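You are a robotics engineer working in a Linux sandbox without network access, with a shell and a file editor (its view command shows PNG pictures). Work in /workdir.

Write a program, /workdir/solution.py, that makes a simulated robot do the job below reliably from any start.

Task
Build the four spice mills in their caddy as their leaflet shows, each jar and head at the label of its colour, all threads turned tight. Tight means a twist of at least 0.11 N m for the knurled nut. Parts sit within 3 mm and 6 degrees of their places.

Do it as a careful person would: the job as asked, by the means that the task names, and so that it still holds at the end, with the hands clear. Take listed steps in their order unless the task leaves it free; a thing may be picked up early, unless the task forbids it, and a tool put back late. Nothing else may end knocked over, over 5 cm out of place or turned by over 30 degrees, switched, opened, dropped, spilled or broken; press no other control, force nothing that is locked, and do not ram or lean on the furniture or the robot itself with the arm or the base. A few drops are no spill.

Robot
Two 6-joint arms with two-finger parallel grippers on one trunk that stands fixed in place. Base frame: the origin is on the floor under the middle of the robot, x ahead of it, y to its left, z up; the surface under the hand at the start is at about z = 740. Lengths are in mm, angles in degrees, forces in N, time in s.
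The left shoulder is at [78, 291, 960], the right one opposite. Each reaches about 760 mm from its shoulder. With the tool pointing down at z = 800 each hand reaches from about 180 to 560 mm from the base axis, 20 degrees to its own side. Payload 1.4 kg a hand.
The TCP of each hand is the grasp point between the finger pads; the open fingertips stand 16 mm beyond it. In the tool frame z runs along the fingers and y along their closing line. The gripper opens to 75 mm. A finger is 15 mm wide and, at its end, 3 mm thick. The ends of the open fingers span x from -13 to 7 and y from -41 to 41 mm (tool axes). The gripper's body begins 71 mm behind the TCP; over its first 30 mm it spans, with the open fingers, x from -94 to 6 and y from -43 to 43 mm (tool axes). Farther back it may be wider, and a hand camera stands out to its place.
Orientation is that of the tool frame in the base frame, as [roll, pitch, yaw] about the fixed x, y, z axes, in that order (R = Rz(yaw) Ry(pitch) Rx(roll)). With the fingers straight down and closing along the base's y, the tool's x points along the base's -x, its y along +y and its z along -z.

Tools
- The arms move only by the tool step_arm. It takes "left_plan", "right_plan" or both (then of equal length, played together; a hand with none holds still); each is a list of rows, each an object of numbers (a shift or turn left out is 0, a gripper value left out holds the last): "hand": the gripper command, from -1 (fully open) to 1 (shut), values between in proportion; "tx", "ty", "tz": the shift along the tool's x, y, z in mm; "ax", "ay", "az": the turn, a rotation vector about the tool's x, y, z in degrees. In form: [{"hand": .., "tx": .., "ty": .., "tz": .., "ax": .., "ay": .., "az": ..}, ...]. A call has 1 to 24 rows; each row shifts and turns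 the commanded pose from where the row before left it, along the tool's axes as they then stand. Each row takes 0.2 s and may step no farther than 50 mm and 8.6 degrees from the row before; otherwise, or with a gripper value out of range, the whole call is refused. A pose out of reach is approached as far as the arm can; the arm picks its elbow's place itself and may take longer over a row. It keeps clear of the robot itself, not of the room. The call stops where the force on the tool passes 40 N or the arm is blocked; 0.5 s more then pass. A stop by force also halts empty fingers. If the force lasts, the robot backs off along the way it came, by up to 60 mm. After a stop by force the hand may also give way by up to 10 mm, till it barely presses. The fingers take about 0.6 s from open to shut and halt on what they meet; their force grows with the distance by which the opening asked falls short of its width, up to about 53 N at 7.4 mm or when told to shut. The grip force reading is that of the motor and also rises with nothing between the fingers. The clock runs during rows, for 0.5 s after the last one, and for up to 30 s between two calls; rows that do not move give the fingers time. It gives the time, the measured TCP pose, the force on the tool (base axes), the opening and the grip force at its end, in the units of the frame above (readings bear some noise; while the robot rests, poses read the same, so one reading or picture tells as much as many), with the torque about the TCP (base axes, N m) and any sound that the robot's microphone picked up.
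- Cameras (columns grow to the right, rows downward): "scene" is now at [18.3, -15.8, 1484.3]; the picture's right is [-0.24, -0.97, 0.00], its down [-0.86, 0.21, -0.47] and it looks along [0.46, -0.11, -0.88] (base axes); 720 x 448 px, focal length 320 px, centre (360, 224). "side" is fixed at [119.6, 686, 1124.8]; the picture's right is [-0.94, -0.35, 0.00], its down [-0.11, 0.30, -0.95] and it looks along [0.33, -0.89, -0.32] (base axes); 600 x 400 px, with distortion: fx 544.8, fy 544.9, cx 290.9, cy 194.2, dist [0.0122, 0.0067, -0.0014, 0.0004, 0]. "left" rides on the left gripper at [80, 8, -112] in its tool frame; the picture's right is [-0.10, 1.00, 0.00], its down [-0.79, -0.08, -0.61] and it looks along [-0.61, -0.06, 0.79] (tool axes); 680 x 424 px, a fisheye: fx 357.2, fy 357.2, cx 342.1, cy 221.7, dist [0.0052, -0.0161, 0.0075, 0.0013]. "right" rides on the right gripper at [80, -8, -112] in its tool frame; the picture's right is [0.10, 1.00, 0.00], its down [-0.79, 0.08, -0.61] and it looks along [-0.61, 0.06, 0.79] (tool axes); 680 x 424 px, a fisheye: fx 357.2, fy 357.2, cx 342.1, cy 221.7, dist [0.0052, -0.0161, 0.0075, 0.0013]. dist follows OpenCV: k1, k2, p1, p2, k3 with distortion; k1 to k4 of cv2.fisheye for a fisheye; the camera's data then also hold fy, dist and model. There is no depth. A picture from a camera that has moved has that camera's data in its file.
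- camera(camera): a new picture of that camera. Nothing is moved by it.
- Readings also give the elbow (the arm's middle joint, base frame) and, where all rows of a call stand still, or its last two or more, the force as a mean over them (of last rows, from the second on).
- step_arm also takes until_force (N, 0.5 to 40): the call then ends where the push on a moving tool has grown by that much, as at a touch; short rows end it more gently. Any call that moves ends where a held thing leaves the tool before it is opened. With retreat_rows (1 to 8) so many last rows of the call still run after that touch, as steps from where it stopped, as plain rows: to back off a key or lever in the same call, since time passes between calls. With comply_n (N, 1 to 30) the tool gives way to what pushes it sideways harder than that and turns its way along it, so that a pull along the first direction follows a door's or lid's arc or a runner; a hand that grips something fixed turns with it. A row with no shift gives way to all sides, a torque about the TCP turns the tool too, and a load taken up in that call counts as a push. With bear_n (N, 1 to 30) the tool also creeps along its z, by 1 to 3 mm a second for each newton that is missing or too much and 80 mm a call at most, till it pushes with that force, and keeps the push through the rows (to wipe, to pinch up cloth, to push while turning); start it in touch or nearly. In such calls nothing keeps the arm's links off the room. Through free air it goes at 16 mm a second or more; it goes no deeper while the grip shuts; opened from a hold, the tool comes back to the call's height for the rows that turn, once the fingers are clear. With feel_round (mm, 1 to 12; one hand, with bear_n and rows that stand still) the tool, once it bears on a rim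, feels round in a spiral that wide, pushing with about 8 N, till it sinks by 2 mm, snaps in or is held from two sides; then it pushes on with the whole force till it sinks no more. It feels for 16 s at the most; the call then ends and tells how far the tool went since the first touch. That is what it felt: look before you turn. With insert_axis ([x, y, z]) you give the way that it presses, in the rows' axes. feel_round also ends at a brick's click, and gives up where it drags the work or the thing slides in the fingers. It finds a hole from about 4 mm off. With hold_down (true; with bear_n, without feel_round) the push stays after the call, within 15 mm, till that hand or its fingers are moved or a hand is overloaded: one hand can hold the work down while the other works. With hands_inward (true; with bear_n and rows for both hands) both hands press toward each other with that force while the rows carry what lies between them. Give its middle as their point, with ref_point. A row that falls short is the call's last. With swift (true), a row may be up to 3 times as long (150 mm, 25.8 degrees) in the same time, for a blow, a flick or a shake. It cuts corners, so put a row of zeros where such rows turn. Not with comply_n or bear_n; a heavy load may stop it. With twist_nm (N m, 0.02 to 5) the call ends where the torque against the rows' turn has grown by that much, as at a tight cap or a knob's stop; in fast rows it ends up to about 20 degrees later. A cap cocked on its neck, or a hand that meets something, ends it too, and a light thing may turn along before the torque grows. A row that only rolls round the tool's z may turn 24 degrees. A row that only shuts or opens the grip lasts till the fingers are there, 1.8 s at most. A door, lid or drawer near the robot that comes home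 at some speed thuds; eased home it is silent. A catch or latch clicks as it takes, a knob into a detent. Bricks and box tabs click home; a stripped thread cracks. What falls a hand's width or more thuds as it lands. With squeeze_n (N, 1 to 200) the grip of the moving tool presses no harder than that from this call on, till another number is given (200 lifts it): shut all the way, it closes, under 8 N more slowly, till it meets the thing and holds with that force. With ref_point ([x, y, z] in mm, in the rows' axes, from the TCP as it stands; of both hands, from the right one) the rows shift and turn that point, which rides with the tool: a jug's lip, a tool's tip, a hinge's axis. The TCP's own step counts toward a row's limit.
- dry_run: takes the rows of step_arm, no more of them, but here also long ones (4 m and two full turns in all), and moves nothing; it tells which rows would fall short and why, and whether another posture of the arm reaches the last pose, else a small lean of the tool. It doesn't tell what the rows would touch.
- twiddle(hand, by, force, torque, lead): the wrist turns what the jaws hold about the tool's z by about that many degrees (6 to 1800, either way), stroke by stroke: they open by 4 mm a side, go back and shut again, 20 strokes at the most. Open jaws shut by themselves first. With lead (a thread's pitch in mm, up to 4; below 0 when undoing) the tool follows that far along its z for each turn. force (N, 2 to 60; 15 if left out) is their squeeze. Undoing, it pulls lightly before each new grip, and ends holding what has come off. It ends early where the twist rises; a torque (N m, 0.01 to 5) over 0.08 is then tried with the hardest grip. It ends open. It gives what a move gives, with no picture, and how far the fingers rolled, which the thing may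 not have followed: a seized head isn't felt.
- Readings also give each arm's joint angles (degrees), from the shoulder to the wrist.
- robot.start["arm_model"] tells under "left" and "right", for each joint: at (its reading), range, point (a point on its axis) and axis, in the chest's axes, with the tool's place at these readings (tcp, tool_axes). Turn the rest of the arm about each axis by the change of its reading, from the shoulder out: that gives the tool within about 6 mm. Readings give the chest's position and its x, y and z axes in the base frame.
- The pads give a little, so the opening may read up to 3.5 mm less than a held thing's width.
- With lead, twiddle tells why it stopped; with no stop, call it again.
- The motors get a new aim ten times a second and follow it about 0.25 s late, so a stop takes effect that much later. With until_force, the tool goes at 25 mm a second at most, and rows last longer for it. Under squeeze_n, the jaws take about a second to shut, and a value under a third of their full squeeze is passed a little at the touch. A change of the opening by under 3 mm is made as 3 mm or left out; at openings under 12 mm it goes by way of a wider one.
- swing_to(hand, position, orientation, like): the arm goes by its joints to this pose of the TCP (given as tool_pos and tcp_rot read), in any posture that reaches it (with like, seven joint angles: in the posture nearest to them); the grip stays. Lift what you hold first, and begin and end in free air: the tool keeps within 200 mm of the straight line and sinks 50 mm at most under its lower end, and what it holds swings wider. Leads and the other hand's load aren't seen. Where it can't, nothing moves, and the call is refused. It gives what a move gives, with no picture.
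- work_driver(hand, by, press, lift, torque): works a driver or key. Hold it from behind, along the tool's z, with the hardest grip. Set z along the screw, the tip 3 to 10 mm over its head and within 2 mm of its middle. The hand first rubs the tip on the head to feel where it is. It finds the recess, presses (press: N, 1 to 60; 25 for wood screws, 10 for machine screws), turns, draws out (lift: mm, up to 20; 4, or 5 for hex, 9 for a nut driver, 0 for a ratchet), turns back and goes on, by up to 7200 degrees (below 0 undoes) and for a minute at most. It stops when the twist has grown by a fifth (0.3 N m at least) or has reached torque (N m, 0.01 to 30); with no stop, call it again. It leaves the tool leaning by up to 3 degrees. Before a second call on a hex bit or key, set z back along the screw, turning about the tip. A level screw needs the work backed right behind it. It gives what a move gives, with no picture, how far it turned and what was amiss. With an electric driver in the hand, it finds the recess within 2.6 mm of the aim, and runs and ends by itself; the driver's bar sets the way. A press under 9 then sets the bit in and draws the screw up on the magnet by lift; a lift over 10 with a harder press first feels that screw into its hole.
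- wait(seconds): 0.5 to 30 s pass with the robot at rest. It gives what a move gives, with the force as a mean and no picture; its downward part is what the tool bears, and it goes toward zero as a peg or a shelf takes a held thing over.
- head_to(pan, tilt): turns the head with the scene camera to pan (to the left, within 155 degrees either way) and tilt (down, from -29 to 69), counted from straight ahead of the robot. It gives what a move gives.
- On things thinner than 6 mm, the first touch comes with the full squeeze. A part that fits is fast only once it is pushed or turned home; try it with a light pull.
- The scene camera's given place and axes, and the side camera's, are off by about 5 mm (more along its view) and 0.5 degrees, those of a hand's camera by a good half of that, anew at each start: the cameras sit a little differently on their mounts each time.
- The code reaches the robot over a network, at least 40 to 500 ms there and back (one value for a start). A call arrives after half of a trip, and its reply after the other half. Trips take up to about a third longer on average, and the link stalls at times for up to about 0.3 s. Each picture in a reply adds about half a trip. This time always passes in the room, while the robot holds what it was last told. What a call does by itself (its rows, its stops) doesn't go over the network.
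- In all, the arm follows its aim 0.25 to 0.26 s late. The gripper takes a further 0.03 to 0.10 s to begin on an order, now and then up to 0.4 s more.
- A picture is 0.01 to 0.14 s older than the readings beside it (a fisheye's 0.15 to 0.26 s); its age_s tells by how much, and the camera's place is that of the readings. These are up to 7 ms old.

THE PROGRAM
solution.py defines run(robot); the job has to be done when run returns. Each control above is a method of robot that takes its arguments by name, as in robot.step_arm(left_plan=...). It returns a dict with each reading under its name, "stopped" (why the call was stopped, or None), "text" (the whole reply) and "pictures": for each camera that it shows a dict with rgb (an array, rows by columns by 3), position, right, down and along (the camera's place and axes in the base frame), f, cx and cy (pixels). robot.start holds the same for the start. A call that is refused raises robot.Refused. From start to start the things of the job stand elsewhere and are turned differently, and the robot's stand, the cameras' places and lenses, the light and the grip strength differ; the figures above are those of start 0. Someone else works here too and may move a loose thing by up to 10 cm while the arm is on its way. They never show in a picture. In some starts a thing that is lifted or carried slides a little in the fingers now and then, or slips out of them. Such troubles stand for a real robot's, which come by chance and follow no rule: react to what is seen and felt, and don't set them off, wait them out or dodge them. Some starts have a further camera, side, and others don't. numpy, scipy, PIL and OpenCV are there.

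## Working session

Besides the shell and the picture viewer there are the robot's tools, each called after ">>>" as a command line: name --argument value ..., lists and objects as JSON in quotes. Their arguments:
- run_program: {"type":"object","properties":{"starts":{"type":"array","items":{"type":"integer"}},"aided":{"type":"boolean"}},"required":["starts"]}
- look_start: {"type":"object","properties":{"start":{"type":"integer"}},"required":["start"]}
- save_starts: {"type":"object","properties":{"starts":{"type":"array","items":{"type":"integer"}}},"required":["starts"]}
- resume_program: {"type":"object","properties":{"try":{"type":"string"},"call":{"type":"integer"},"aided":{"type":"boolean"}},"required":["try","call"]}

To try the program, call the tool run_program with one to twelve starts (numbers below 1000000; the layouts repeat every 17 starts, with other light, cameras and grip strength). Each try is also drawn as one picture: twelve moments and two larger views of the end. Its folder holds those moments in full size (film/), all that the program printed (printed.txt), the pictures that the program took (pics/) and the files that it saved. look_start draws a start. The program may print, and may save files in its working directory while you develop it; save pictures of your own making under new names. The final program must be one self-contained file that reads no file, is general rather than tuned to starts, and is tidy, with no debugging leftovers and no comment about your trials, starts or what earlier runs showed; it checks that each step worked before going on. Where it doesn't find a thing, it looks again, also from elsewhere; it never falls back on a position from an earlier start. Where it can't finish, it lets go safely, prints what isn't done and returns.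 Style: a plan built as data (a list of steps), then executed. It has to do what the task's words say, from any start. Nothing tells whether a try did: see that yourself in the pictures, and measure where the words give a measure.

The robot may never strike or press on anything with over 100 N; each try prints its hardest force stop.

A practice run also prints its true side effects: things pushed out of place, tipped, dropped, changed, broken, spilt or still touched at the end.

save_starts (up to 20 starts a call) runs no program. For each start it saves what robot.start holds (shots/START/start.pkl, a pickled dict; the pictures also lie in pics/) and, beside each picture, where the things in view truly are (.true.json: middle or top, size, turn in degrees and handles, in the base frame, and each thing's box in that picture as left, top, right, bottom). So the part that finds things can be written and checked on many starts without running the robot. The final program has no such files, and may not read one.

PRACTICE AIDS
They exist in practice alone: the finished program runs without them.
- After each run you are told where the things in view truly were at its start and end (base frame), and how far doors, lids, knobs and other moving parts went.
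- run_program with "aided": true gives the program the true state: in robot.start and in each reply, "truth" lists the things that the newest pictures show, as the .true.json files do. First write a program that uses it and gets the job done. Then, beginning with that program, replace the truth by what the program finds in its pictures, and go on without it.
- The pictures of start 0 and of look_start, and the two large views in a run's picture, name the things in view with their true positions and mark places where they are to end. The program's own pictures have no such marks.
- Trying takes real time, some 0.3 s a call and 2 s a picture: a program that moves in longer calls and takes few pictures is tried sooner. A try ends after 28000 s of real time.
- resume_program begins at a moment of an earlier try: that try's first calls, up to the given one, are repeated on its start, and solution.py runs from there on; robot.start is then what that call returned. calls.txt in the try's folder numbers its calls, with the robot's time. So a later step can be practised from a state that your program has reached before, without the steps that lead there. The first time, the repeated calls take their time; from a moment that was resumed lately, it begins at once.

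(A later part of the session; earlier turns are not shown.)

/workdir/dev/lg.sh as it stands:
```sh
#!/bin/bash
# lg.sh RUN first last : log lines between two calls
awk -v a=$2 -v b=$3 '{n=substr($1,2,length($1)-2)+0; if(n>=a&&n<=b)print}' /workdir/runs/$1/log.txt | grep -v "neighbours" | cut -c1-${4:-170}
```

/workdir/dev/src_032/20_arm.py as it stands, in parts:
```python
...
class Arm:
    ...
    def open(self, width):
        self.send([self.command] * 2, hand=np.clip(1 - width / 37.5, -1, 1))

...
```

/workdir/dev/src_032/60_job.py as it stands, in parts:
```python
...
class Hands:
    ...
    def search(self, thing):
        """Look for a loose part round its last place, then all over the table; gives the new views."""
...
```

```bash
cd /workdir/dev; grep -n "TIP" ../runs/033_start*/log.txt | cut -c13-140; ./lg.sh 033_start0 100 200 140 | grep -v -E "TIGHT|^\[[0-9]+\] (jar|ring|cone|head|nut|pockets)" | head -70
```

```text
start0/log.txt:16:[82] TIP cone [375.   -94.75 740.  ] 12.0 [349.14  70.17 749.8 ] 72 50
start0/log.txt:34:[110] TIP FAILED something lies under the cone
start0/log.txt:40:[121] TIP cone [368.25 157.75 740.  ] 15.5 [360.32 -94.83 749.8 ] -77 50
start13/log.txt:16:[89] TIP cone [339.5    6.25 740.  ] 12.4 [ 360.44 -425.12  749.8 ] -140 50
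start13/log.txt:68:[185] TIP cone [525. -90. 740.] 13.8 [ 366.31 -155.13  749.8 ] 117 50
start2/log.txt:16:[81] TIP cone [307.25   5.25 740.  ] 11.6 [ 267.76 -231.63  749.8 ] 43 50
start2/log.txt:32:[101] TIP FAILED something lies under the cone
start2/log.txt:39:[113] TIP cone [368.25  68.5  740.  ] 12.5 [ 280.89 -270.27  749.8 ] -106 50
start4/log.txt:16:[84] TIP cone [309.75  89.75 740.  ] 11.8 [228.04 167.67 749.8 ] -45 50
start4/log.txt:78:[214] TIP cone [ 325.75 -162.    740.  ] 8.6 [230.12 169.37 749.8 ] -57 50
start4/log.txt:114:[292] TIP red jar [429.25 170.25 740.  ] 14.3 [306.49 113.21 762.5 ] -102 60
start7/log.txt:16:[81] TIP cone [ 278.25 -181.75  740.  ] 11.4 [344.78 156.84 749.8 ] 43 50
start7/log.txt:32:[102] TIP FAILED something lies under the cone
start7/log.txt:41:[115] TIP cone [ 529.  -142.5  740. ] 9.5 [ 276.61 -194.77  749.8 ] 54 50
start7/log.txt:101:[233] TIP green jar [360.75  97.5  740.  ] 9.2 [412.08 220.72 762.5 ] -100 50
start8/log.txt:16:[86] TIP cone [286.25 -29.75 740.  ] 15.2 [235.85 -71.77 749.8 ] -74 50
start8/log.txt:18:[86] TIP FAILED the right arm has no free way
start8/log.txt:19:[88] TIP cone [480.25  41.25 740.  ] 16.0 [ 352.23 -371.54  749.8 ] -102 50
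[101] load cone [ 0.15  0.08 -0.19] [-0.01  0.46  0.  ] 1.79 13.7
[103] load cone [ 0.07  0.3  -0.2 ] [0.02 0.19 0.  ] 2.05 13.7
[104] lower 4.5 (0, 0) [-2.41  0.67  7.92] F[-1.2  2.   6.9] Mz0.01 w13.7 g21.1 
[105] lower 3 (0, 0) [-2.44  0.04  7.84] F[-1.2  2.2  6.9] Mz0.02 w13.7 g21.8 
[106] lower 2.5 (0, 0) [-2.49 -0.38  8.16] F[-0.9  2.3  8.6] Mz0.04 w13.7 g21.6 
[107] lower 2.5 (0, 0) [-2.7  -0.81  8.67] F[-1.8  2.1  8.6] Mz0.0 w13.7 g21.8 
[108] lower 2.5 (0, 0) [-2.83 -1.95  9.11] F[ 0.   2.6 10.2] Mz0.04 w13.7 g21.2 
[109] lower -1 (0, 0) [-2.7  -1.75  8.65] F[-0.7  2.1 12.2] Mz0.06 w13.7 g22.1 
[110] lower -3 (0, 0) [-2.74 -1.89  8.44] F[-1.8  2.9 13.2] Mz0.13 w13.7 g21.3 
[110] TIP FAILED something lies under the cone
[114] load cone [-0.06  0.08  0.56] [-0.03  0.03  0.  ] 1.86 13.7
[116] load cone [ 0.04 -0.18 -0.03] [-0.01 -0.06  0.  ] 1.77 13.7
[117] lower 4.5 (0, 0) [0.53 0.51 4.8 ] F[ 1.  -0.1  2.1] Mz-0.05 w13.7 g21.5 
[118] lower -1 (0, 0) [-0.02  0.27 -1.03] F[-0.7  0.4  1.8] Mz-0.03 w13.7 g20.4 
[119] lower -3 (0, 0) [ 0.59 -0.24 -1.03] F[-0.3  0.4  1.5] Mz-0.06 w13.7 g21.1 
[121] TIP cone [368.25 157.75 740.  ] 15.5 [360.32 -94.83 749.8 ] -77 50
[127] spot cone [ 0.87 -0.81 -1.99] 0.0 1.57
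[129] spot cone [-0.81  0.66  0.24] -0.0 1.52
[131] spot cone [-0.43  1.71  0.83] 0.0 1.24
[132] take miss [ 0.65  0.73  1.04  0.01 -0.99  0.95] F[0.2 0.1 1.3] Mz0.02 w31.5 g0.1 
[133] shut F[-0.6 -2.   2.9] Mz0.03 w13.9 g20.3 
[135] lifted [16.46  0.   27.05] F[ 2.2  2.8 -1.1] Mz-0.05 w13.9 g20.6 
[138] load cone [-0.27 -0.08 -0.42] [ 0.04 -0.63  0.  ] 1.11 13.9
[141] TROUBLE test
[154] candidate cone [ 313.   -260.25  740.  ] [0. 0. 1.] 0.29 2
[157] candidate cone [ 454.   -371.75  740.  ] [0. 0. 1.] 0.24 3
[160] candidate cone [ 359.25 -232.5   740.  ] [0. 0. 1.] 0.24 4
[171] candidate cone [ 363.97 -106.56  749.04] [ 0.22 -0.97 -0.08] 0.92 7
[171] RIGHT cone [ 363.97 -106.56  749.04] -77 right lean -50 5.5 8.5 [ 323.25 -227.5   740.  ] False 0
[177] spot cone [ 1.73 -1.47  0.48] -0.9 1.22
[179] spot cone [ 0.33 -0.31 -0.09] 0.1 1.4
[181] spot cone [-0.3  -0.31 -0.01] -0.0 1.05
[182] take miss [ 1.07  0.01  0.19  0.44 -0.22 -0.05] F[ 0.8 -0.6  0.8] Mz0.01 w31.7 g0.1 
[183] shut F[ 0.4 -2.1  5. ] Mz0.06 w12.2 g19.9 
[185] lifted [-18.43   0.    28.28] F[-0.7  0.7 -2.4] Mz-0.05 w12.2 g26.2 
[188] load cone [0.13 0.05 0.5 ] [ 0.02 15.92  0.  ] 0.43 12.2
[190] load cone [ 8.04  0.11 -8.32] [0.02 2.82 0.  ] 0.72 12.2
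[191] lower 4.5 (0, 0) [-2.76 -5.05 18.51] F[1.1 2.4 3.7] Mz-0.03 w12.2 g26.1 
[192] lower 3 (0, 0) [-3.27 -8.63 16.9 ] F[-1.  -0.3  9.3] Mz-0.02 w12.2 g26.1 
[193] lower 2.5 (0, 0) [ -3.18 -12.41  15.67] F[ 0.6 -1.1  8.2] Mz0.0 w12.2 g26.1 
[194] lower 2.5 (0, 0) [ -3.08 -14.56  14.88] F[-0.3 -0.9  7.8] Mz0.04 w12.2 g26.3 
[195] lower 2.5 (0, 0) [ -3.34 -13.98  14.68] F[ 2.5 -2.1  9.3] Mz-0.05 w12.2 g26.1 
[196] lower -1 (0, 0) [ -3.43 -13.64  14.48] F[ 1.3 -3.7  9.9] Mz-0.06 w12.2 g26.1 
[197] lower -3 (0, 0) [ -3.81 -13.33  13.87] F[ 1.2 -2.1 10.1] Mz-0.07 w12.2 g25.7 
[197] TROUBLE something lies under the cone
[200] load cone [ -3.33  -0.04 -13.45] [-0.01 -1.57  0.  ] 0.65 12.2
```

```bash
cd /workdir/dev && cat sn.py; cat ed.py
```

```text
import sys,glob,cv2,numpy as np
run=sys.argv[1]; lo=int(sys.argv[2]) if len(sys.argv)>2 else 0; hi=int(sys.argv[3]) if len(sys.argv)>3 else 99999; key=sys.argv[4] if len(sys.argv)>4 else ''
F=[f for f in sorted(glob.glob(f'/workdir/runs/{run}/snaps/*.png')) if lo<=int(f.split('/')[-1][:4])<=hi and key in f.split('/')[-1]][:20]
I=[cv2.imread(f) for f in F]; n=4 if len(I)<=16 else 5
while len(I)%n: I.append(I[0]*0)
cv2.imwrite('/workdir/v/a.png',np.vstack([np.hstack(I[k:k+n]) for k in range(0,len(I),n)]))
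def edit(p, *pairs):
    p='/workdir/src/'+p; s=open(p).read()
    for a,b in pairs:
        assert s.count(a)==1, (p, a, s.count(a))
        s=s.replace(a,b)
    open(p,'w').write(s)
def between(p, a, b, new):
    p='/workdir/src/'+p; s=open(p).read()
    assert s.count(a)==1, (a, s.count(a)); i=s.index(a); k=s.index(b,i+1) if b else len(s)
    open(p,'w').write(s[:i]+new+s[k:])
```

```bash
cd /workdir/dev && python sn.py 033_start0 92 200
```

```text
(no output)
```

View /workdir/v/a.png

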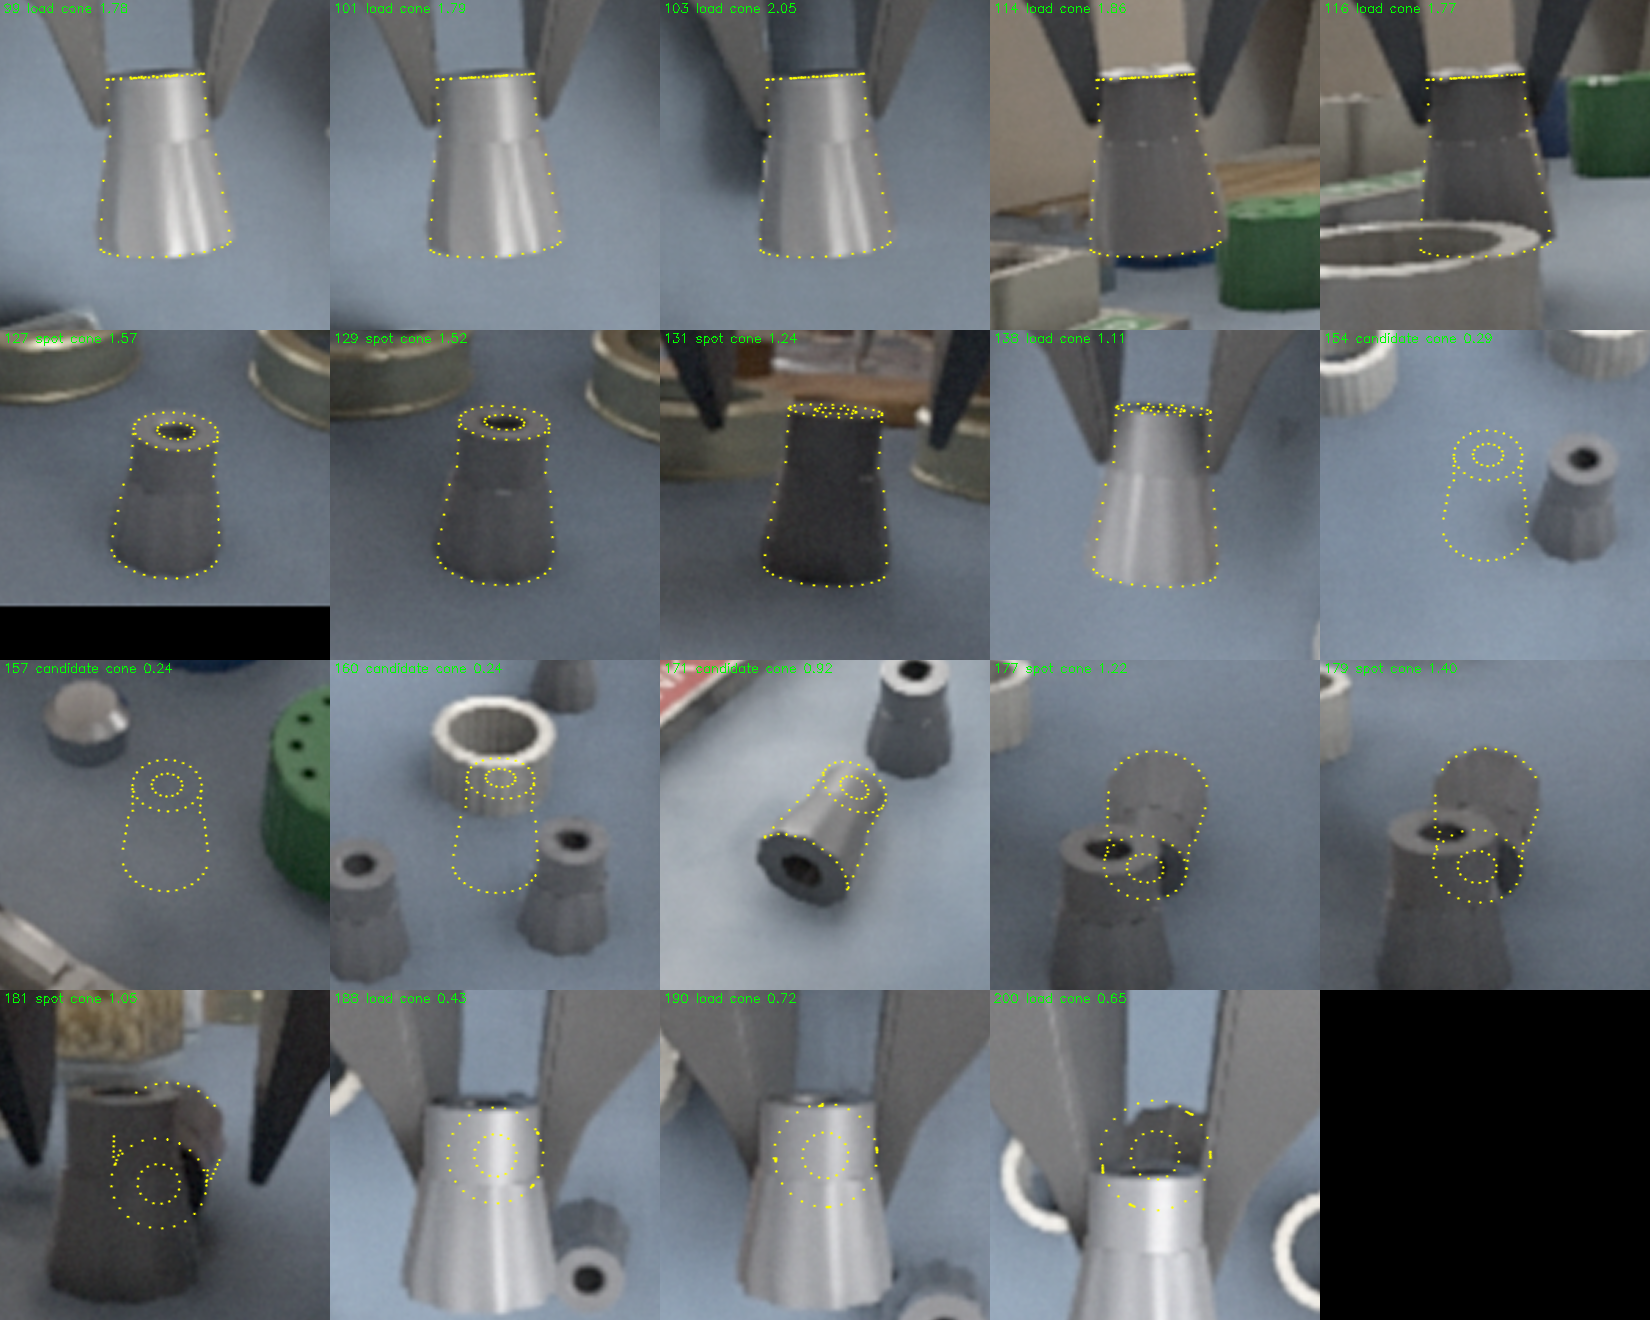

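```bash
cd /workdir/dev && ./lg.sh 033_start2 135 257 130 | grep -E "candidate|RIGHT|take miss|shut|TROUBLE|spot" | head -32; echo; ./lg.sh 033_start13 205 270 130 | grep -E "candidate|RIGHT|take miss|shut|TROUBLE|load|lower|lifted" | head -30; python sm.py 2>&1 | head -3; cat sm.py
```

```text
[143] candidate cone [ 583.25 -334.75  740.  ] [0. 0. 1.] 0.28 2
[146] candidate cone [407.5  -29.25 740.  ] [0. 0. 1.] 0.28 2
[149] candidate cone [341.5 -16.5 740. ] [0. 0. 1.] 0.19 3
[159] candidate cone [ 265.05 -291.25  750.12] [-0.21 -0.97 -0.12] 1.04 6
[159] RIGHT cone [ 265.05 -291.25  750.12] -102 right lean 50 13.5 2.9 [367.25 -82.75 740.  ] False 0
[164] spot cone [-0.47 -3.89 -1.24] -0.4 1.38
[166] spot cone [ 0.28 -0.45 -0.66] 1.1 1.68
[168] spot cone [-0.07  0.21 -0.74] -1.1 1.39
[172] take miss [ -2.47   0.45 -11.58  -1.9   -0.15   0.52] F[-6.3 -3.2 26.9] Mz-0.72 w31.4 g0.0 
[172] TROUBLE the fingers do not get down to the cone
[175] RIGHT cone [ 264.79 -295.39  747.47] -103 right lean -90 5.9 0.6 [378.51 -46.25 749.8 ] True -150
[179] spot cone [0.88 5.01 2.03] 0.0 1.28
[181] spot cone [ 0.56  0.84 -0.63] 0.7 1.41
[184] take miss [ 0.67  0.1   0.41  0.19 -0.18  0.14] F[ 2.8 -1.  -1.6] Mz0.08 w33.3 g0.0 
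[185] shut F[2.1 0.  0.4] Mz0.02 w14.1 g21.8 
[199] RIGHT cone [378.51 -46.25 749.8 ] -150 right lean -50 2.2 7.5 [ 277.25 -222.75  740.  ] False 0
[201] spot cone [-5.21 -1.87 -1.87] 0.1 1.01
[203] spot cone [ 1.78 -0.59 -0.62] -0.5 0.98
[204] take miss [ 0.79  0.48  0.85  0.02  0.08 -0.07] F[0.7 0.3 1.9] Mz-0.04 w32.0 g0.0 
[205] shut F[-0.7  1.1  2. ] Mz-0.07 w0.0 g0.0 
[205] TROUBLE the fingers did not get hold of the cone
[207] RIGHT cone [375.08 -48.71 747.31] -150 right lean -50 5.0 7.5 [ 277.25 -222.75  740.  ] False 0
[209] spot cone [ 4.7  -0.6   1.68] -6.0 0.96
[211] spot cone [ 0.03  0.61 -0.2 ] -1.4 0.86
[212] take miss [-0.5  -0.1  -0.85 -0.53 -0.28  0.96] F[-0.7 -1.8  1. ] Mz0.07 w32.0 g0.0 
[213] shut F[-0.8 -0.6  1.2] Mz0.05 w0.0 g43.7 
[213] TROUBLE the fingers did not get hold of the cone
[215] RIGHT cone [379.81 -48.71 748.79] -158 left lean -50 4.1 9.4 [ 277.25 -152.75  740.  ] False 0
[221] spot cone [3.99 2.92 3.7 ] -2.6 1.07
[223] spot cone [0.03 0.01 0.17] -0.7 0.86
[226] take miss [0.01 0.01 0.63 0.03 0.11 0.21] F[ 0.2 -2.3 -1.1] Mz0.05 w32.3 g0.0 
[227] shut F[ 0.1 -0.8 -0.8] Mz0.02 w0.0 g17.1 

[212] candidate cone [305. 126. 740.] [0. 0. 1.] 0.3 3
[215] candidate cone [ 324.5 -110.5  740. ] [0. 0. 1.] 0.36 5
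[221] candidate cone [ 356.  -135.5  740. ] [0. 0. 1.] 0.27 6
[231] candidate cone [ 365.87 -140.13  750.16] [-0.54  0.84 -0.09] 0.84 9
[231] RIGHT cone [ 365.87 -140.13  750.16] 123 left lean -50 2.9 7.4 [380.5  46.5 740. ] False 0
[241] take miss [ 0.53  0.24  0.29  0.03  0.27 -0.61] F[ 0.3 -0.2  0.7] Mz-0.03 w31.9 g0.1 
[242] shut F[ 0.1 -0.2  1.2] Mz-0.06 w13.9 g22.6 
[244] lifted [-16.72   0.    29.29] F[ 1.4 -2.4 -1.6] Mz0.04 w13.9 g22.4 
[247] load cone [-0.81  0.35 -0.79] [ 0.06 -0.69 -0.  ] 2.2 13.9
[249] load cone [ 0.01  0.1  -0.02] [ 0.03 -0.05  0.  ] 1.81 13.9
[251] load cone [-0.02  0.1  -0.01] [ 0.05 -0.11 -0.  ] 1.58 13.9
[252] lower 4.5 (0, 0) [ 0.65 -2.45  6.47] F[-1.4  3.4  3.4] Mz-0.07 w13.9 g22.3 
[253] lower 3 (0, 0) [ 0.95 -2.9   7.29] F[-1.3  2.9  3.8] Mz-0.1 w13.9 g22.0 
[254] lower 2.5 (0, 0) [ 0.53 -4.07  8.45] F[-2.1  2.4  6.3] Mz-0.08 w13.9 g22.2 
[255] lower 2.5 (0, 0) [ 1.53 -3.75  9.56] F[-1.4  1.3  6.1] Mz-0.03 w13.9 g22.2 
[256] lower 2.5 (0, 0) [ 2.11 -4.35  7.5 ] F[-2.2  0.9  8.9] Mz0.01 w13.9 g22.0 
[257] lower -1 (0, 0) [ 2.34 -5.36  6.42] F[-0.7 -6.4 13.3] Mz0.39 w13.9 g22.1 
[258] lower -3 (0, 0) [ 1.66 -4.29  7.52] F[-2.3 -2.6 12.6] Mz0.09 w13.9 g22.5 
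[258] TROUBLE something lies under the cone
[261] load cone [ 0.11 -0.09 -0.13] [-0.02 -0.04  0.  ] 2.01 13.9
[263] load cone [ 0.02  0.01 -0.01] [0.01 0.19 0.  ] 1.77 13.9
[265] load cone [-0.01  0.09 -0.01] [ 0.02 -0.22 -0.  ] 1.54 13.9
[266] lower 4.5 (0, 0) [ 0.04 -0.91  6.9 ] F[0.  4.3 4.1] Mz-0.15 w13.9 g22.0 
[267] lower 3 (0, 0) [ 0.02 -0.79  6.7 ] F[-1.6  4.1  5.7] Mz-0.1 w13.9 g21.9 
[268] lower 2.5 (0, 0) [ 0.14 -0.84  6.62] F[-1.4  4.7  6.5] Mz-0.11 w13.9 g22.2 
[269] lower 2.5 (0, 0) [ 0.17 -1.17  6.53] F[0.  3.2 6.2] Mz-0.05 w13.9 g22.1 
[270] lower 2.5 (0, 0) [ 0.17 -0.96  6.33] F[-1.3  2.4  6.7] Mz-0.08 w13.9 g22.2 
Traceback (most recent call last):
  File "/workdir/dev/sm.py", line 8, in <module>
    while len(I)%n: I.append(I[0]*0)
# sm.py RUN start:call ... : last snap at or before each call
import sys,glob,cv2,numpy as np
I=[]
for a in sys.argv[2:]:
    s,c=a.split(':'); F=[f for f in sorted(glob.glob(f'/workdir/runs/{sys.argv[1]}_start{s}/snaps/*.png')) if int(f.split('/')[-1][:4])<=int(c)]
    im=cv2.imread(F[-1]); cv2.putText(im,s,(3,325),0,.5,(0,255,0)); I.append(im)
n=min(4,len(I))
while len(I)%n: I.append(I[0]*0)
cv2.imwrite('/workdir/v/a.png',np.vstack([np.hstack(I[k:k+n]) for k in range(0,len(I),n)]))
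```

```bash
cd /workdir/dev && ./lg.sh 033_start0 222 260 150 | tail -14; echo; ./lg.sh 033_start8 105 281 130 | grep -E "RIGHT|take miss|shut|TROUBLE|candidate.*[01]\.[5-9]" | head -30;  ./lg.sh 033_start4 100 370 130 | grep -E "RIGHT|take miss|TROUBLE" | head -30; python sm.py 033 2:201 2:203 2:211 2:223 4:160 8:200 8:230 13:251
```

```text
[227] load cone [-0.05 -0.03 -0.  ] [-0.03  0.27 -0.  ] 0.36 12.2
[228] lower 4.5 (0, 0) [ 3.89  1.91 29.06] F[-4.8 -8.5 20.7] Mz-0.87 w12.2 g25.4 
[230] lower 3 (0, 0) [ 3.93  1.21 29.03] F[-4.8 -9.5 25.6] Mz-0.95 w12.0 g25.3 
[232] lower 2.5 (0, 0) [ 3.72  0.99 28.95] F[-4.2 -9.  26.9] Mz-0.85 w12.0 g26.1 
[234] lower 2.5 (0, 0) [ 3.59  1.15 28.94] F[-4.  -9.2 27.6] Mz-0.88 w12.0 g25.2 
[236] lower 2.5 (0, 0) [ 3.65  1.15 29.04] F[ -4.9 -10.5  27.8] Mz-0.88 w12.0 g25.3 
[238] lower -1 (0, 0) [ 3.62  1.25 28.83] F[ -5.3 -10.6  30.9] Mz-0.87 w12.0 g26.1 
[240] lower -3 (0, 0) [ 3.59  1.37 28.62] F[ -3.6 -10.8  31.5] Mz-0.87 w12.0 g25.3 
[240] TROUBLE something lies under the cone
[244] load cone [-11.22   0.08 -18.34] [  0.01 -32.2   -0.  ] 0.66 12.2
[244] TROUBLE a pose lies out of the right arm's reach
[245] TROUBLE a pose lies out of the right arm's reach
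[245] TROUBLE a pose lies out of the right arm's reach
[245] FAILED a pose lies out of the right arm's reach

[108] TROUBLE test
[121] candidate cone [ 303.   -130.75  740.  ] [0. 0. 1.] 0.36 3
[140] candidate cone [ 340.81 -380.85  749.78] [ 0.12 -0.99 -0.08] 1.2 8
[140] RIGHT cone [ 340.81 -380.85  749.78] -83 right lean 50 11.4 3.8 [319.5  -64.25 740.  ] False 0
[149] take miss [-2.58 -0.04 -7.99 -0.81  0.09  0.45] F[-0.9  3.   8.9] Mz0.04 w31.8 g0.1 
[149] TROUBLE the fingers do not get down to the cone
[151] RIGHT cone [ 340.06 -382.07  748.72] -83 right lean 50 13.8 3.8 [319.5  -64.25 740.  ] False 0
[159] take miss [-0.98 -0.23 -6.79 -0.1  -0.11  0.1 ] F[-3.1  1.8  8.9] Mz-0.18 w33.5 g0.0 
[159] TROUBLE the fingers do not get down to the cone
[161] RIGHT cone [ 340.29 -381.75  748.79] -82 right lean 100 2.0 1.2 [ 299.5  -237.25  749.8 ] True 90
[166] take miss [-0.95 -0.12 -0.53 -0.02  0.29  0.44] F[0.8 0.8 0.6] Mz0.02 w32.1 g0.1 
[167] shut F[-0.3  0.4  2.1] Mz0.04 w15.1 g23.1 
[181] RIGHT cone [ 299.5  -237.25  749.8 ] 90 left lean -50 2.8 8.3 [279.5  175.75 740.  ] False 0
[191] take miss [-0.88  0.02  0.46  0.26 -0.02  0.17] F[ 0.8 -0.2  1. ] Mz0.07 w32.5 g0.1 
[192] shut F[ 0.  -0.6  1.2] Mz0.03 w0.0 g45.3 
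[192] TROUBLE the fingers did not get hold of the cone
[194] RIGHT cone [ 298.86 -232.64  748.04] 93 left lean -50 5.3 8.3 [279.5  175.75 740.  ] False 0
[201] take miss [-0.86  1.1  -0.1   0.25  0.55  0.63] F[-2.9  2.5  1. ] Mz0.04 w32.0 g0.1 
[202] shut F[-1.3  3.   0.2] Mz0.03 w0.0 g23.8 
[202] TROUBLE the fingers did not get hold of the cone
[204] RIGHT cone [ 302.49 -239.09  747.29] 88 left lean -40 8.8 4.6 [279.5  175.75 740.  ] False 0
[206] TROUBLE the cone is not where it was
[234] candidate cone [ 297.84 -249.55  749.63] [ 0.48  0.87 -0.1 ] 1.28 8
[234] RIGHT cone [ 297.84 -249.55  749.63] 61 right lean 100 1.7 1.8 [ 306.   -235.51  749.8 ] True 120
[244] take miss [ 1.14  0.28  0.33 -0.07 -0.14 -0.93] F[-0.4  0.4  2.8] Mz-0.01 w32.0 g0.1 
[245] shut F[1.  0.5 6.2] Mz-0.03 w15.2 g23.0 
[259] RIGHT cone [ 306.   -235.51  749.8 ] 120 left lean -50 2.2 8.3 [279.5  175.75 740.  ] False 0
[268] take miss [-0.68 -0.67  0.35  0.35 -0.36  0.13] F[0.2 0.2 1.9] Mz-0.02 w31.6 g0.1 
[269] shut F[-2.1  1.4  3.1] Mz-0.01 w13.9 g22.7 
[110] TROUBLE test
[136] RIGHT cone [229.   164.91 751.23] -46 right lean 50 16.0 2.6 [367.25 168.5  740.  ] False 0
[149] take miss [ -0.89  -4.95 -13.43  -0.77  -0.99  -0.06] F[-2.8 -2.4 11.9] Mz-0.33 w32.3 g2.0 
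[149] TROUBLE the fingers do not get down to the cone
[152] RIGHT cone [229.81 163.56 750.6 ] -44 right lean -60 5.5 1.3 [323.75 129.76 749.8 ] True -120
[155] TROUBLE the green jar is not where it was
[167] RIGHT cone [227.66 165.18 750.81] -44 left lean 90 1.4 0.8 [237.25 171.5  749.8 ] True -90
[177] take miss [ 0.69 -0.09  0.31 -0.09 -0.31  0.51] F[0.6 0.8 1.4] Mz0.03 w32.3 g0.0 
[191] RIGHT cone [237.25 171.5  749.8 ] -90 right lean -40 4.4 4.3 [237.25 -51.5  740.  ] False 0
[200] take miss [-0.77 -0.32 -0.62 -0.25  0.62 -0.19] F[1.2 0.  1.7] Mz0.01 w31.7 g0.2 
[221] take miss [-0.63 -0.25 -0.17 -0.22 -0.24  0.14] F[-0.8  0.3  1. ] Mz-0.04 w32.8 g0.1 
[229] TROUBLE test
[257] RIGHT cone [237.97 150.37 750.29] -56 right lean -50 4.5 8.0 [ 297.25 -161.5   740.  ] False 0
[267] take miss [-0.35 -0.48  0.87 -0.46 -0.17 -0.17] F[0.4 0.3 0.4] Mz-0.04 w31.5 g0.0 
[279] TROUBLE something lies under the cone
[303] take miss [ 0.51  0.31 -0.46 -0.2  -0.17  0.17] F[0.2 0.1 1.9] Mz-0.01 w67.4 g0.0 
[315] TROUBLE test
[346] RIGHT red jar [306.18 110.58 763.3 ] -103 right lean -50 1.6 6.9 [ 297.25 -161.5   740.  ] False 30
[353] take miss [0.37 0.19 0.01 0.55 0.36 0.04] F[0.  0.1 1.3] Mz-0.02 w67.6 g0.1 
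```

View /workdir/v/a.png

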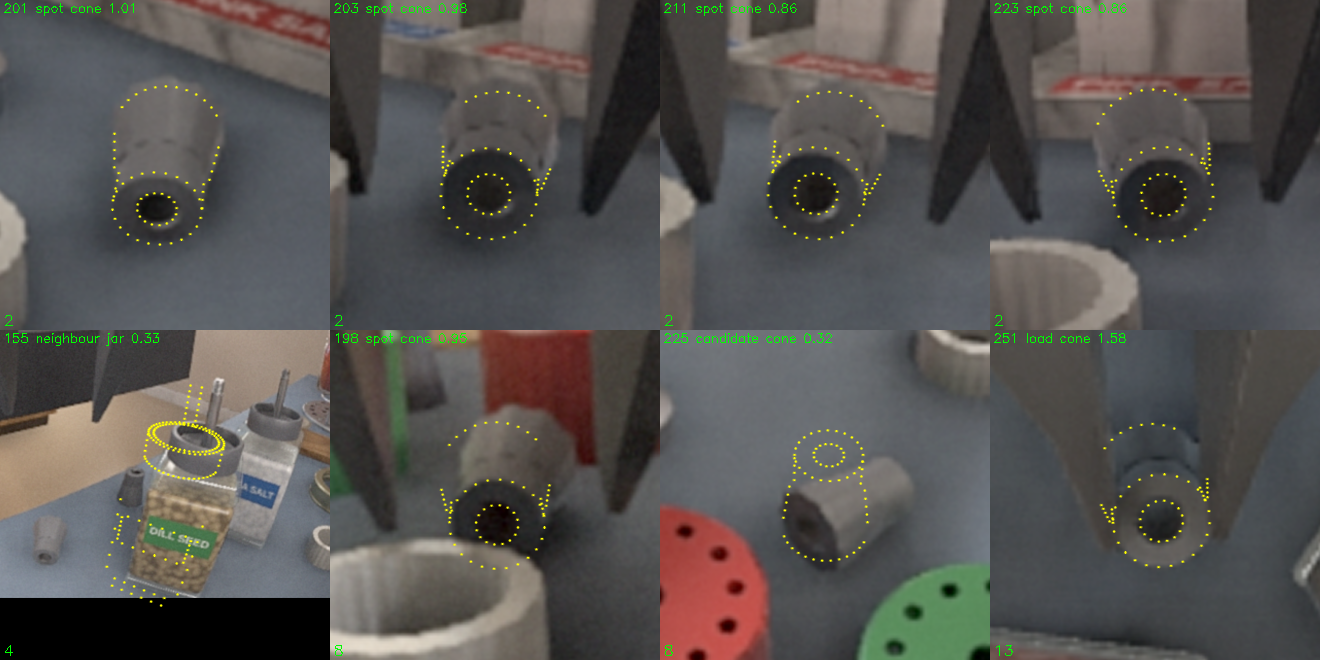

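```bash
cd /workdir/dev && cat > st.py <<'EOF'
import re,glob,sys,numpy as np,collections
F=[];rows=[]
for R in sys.argv[1:]:
  for f in sorted(glob.glob(f'/workdir/runs/{R}_start*/log.txt')):
    cur=None
    for l in open(f):
        m=re.search(r'CARRY (?:\w+ )?(jar|ring|cone|head|nut) .* (left|right) lean (\S+) \[\((.*?)\), \((.*?)\)\] (\d+) ?(.*)',l)
        if m:
            cur=None
            if not m.group(7).strip():
                cur=dict(kind=m.group(1),side=m.group(2),lean=int(m.group(3)),cost=float(m.group(5).split(',')[2]),n=0,bad=0,run=f.split('/')[-2]); rows.append(cur)
        if 'TIGHTEN' in l: cur=None
        if cur and 'lower 4.5' in l: cur['n']+=1
        if cur and 'TROUBLE' in l: cur['bad']+=('go in' in l or 'sticks' in l or 'sit right' in l or 'thread' in l); cur=None
        m=re.search(r'lower .* F\[(.*?)\]',l)
        if m: F.append([float(x) for x in m.group(1).split()])
F=np.array(F); print('Fz',np.percentile(F[:,2],[1,50,90,99,99.9,100]),'Fxy',np.percentile(np.hypot(F[:,0],F[:,1]),[50,99,100]))
for k in ('jar','ring','cone','head','nut'):
    out=[]
    for lo,hi in((-20,15),(20,25),(30,35),(40,45),(50,60)):
        r=[x for x in rows if x['kind']==k and lo<=x['lean']<=hi and x['n']]
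        if r: out.append(f"{lo}..{hi}: n={len(r)} tries={np.mean([x['n'] for x in r]):.2f} bad={sum(x['bad'] for x in r)}")
    print(k,' | '.join(out))
print([(x['run'][:3]+x['run'][9:],x['kind'],x['side'][0],x['lean'],x['cost'],x['n']) for x in rows if x['n']>2 or x['bad']])
EOF
python st.py 025 032
```

```text
Fz [-3.4    0.25   2.     6.849  9.4   11.   ] Fxy [2.41246406 6.46269503 7.64852927]
jar -20..15: n=58 tries=1.29 bad=0 | 20..25: n=20 tries=1.75 bad=0 | 30..35: n=11 tries=1.55 bad=0 | 40..45: n=6 tries=1.00 bad=1 | 50..60: n=2 tries=5.00 bad=1
ring -20..15: n=54 tries=1.00 bad=0 | 20..25: n=27 tries=1.04 bad=0 | 30..35: n=4 tries=1.00 bad=0 | 40..45: n=3 tries=1.00 bad=0
cone -20..15: n=56 tries=1.05 bad=0 | 20..25: n=25 tries=1.08 bad=0 | 30..35: n=3 tries=1.00 bad=0 | 40..45: n=4 tries=1.00 bad=0
head -20..15: n=62 tries=1.06 bad=0 | 20..25: n=22 tries=1.18 bad=0 | 30..35: n=3 tries=1.33 bad=0 | 40..45: n=1 tries=1.00 bad=0 | 50..60: n=1 tries=8.00 bad=1
nut -20..15: n=59 tries=1.02 bad=0 | 20..25: n=18 tries=1.00 bad=0 | 30..35: n=9 tries=1.11 bad=0 | 40..45: n=2 tries=1.50 bad=0
[('02527', 'jar', 'r', 20, 0.6, 4), ('02528', 'jar', 'r', 10, 0.4, 5), ('02529', 'head', 'r', 15, 0.0, 4), ('02531', 'jar', 'r', 25, 0.4, 3), ('02531', 'jar', 'l', 25, 0.9, 3), ('02532', 'jar', 'r', 15, 0.0, 3), ('02540', 'head', 'r', 25, 0.4, 3), ('03237', 'jar', 'r', 30, 0.8, 3), ('03237', 'jar', 'r', 20, 0.6, 4), ('03237', 'head', 'r', 50, 2.7, 8), ('03248', 'jar', 'l', 55, 4.2, 8), ('03253', 'jar', 'l', 40, 2.1, 1)]
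```

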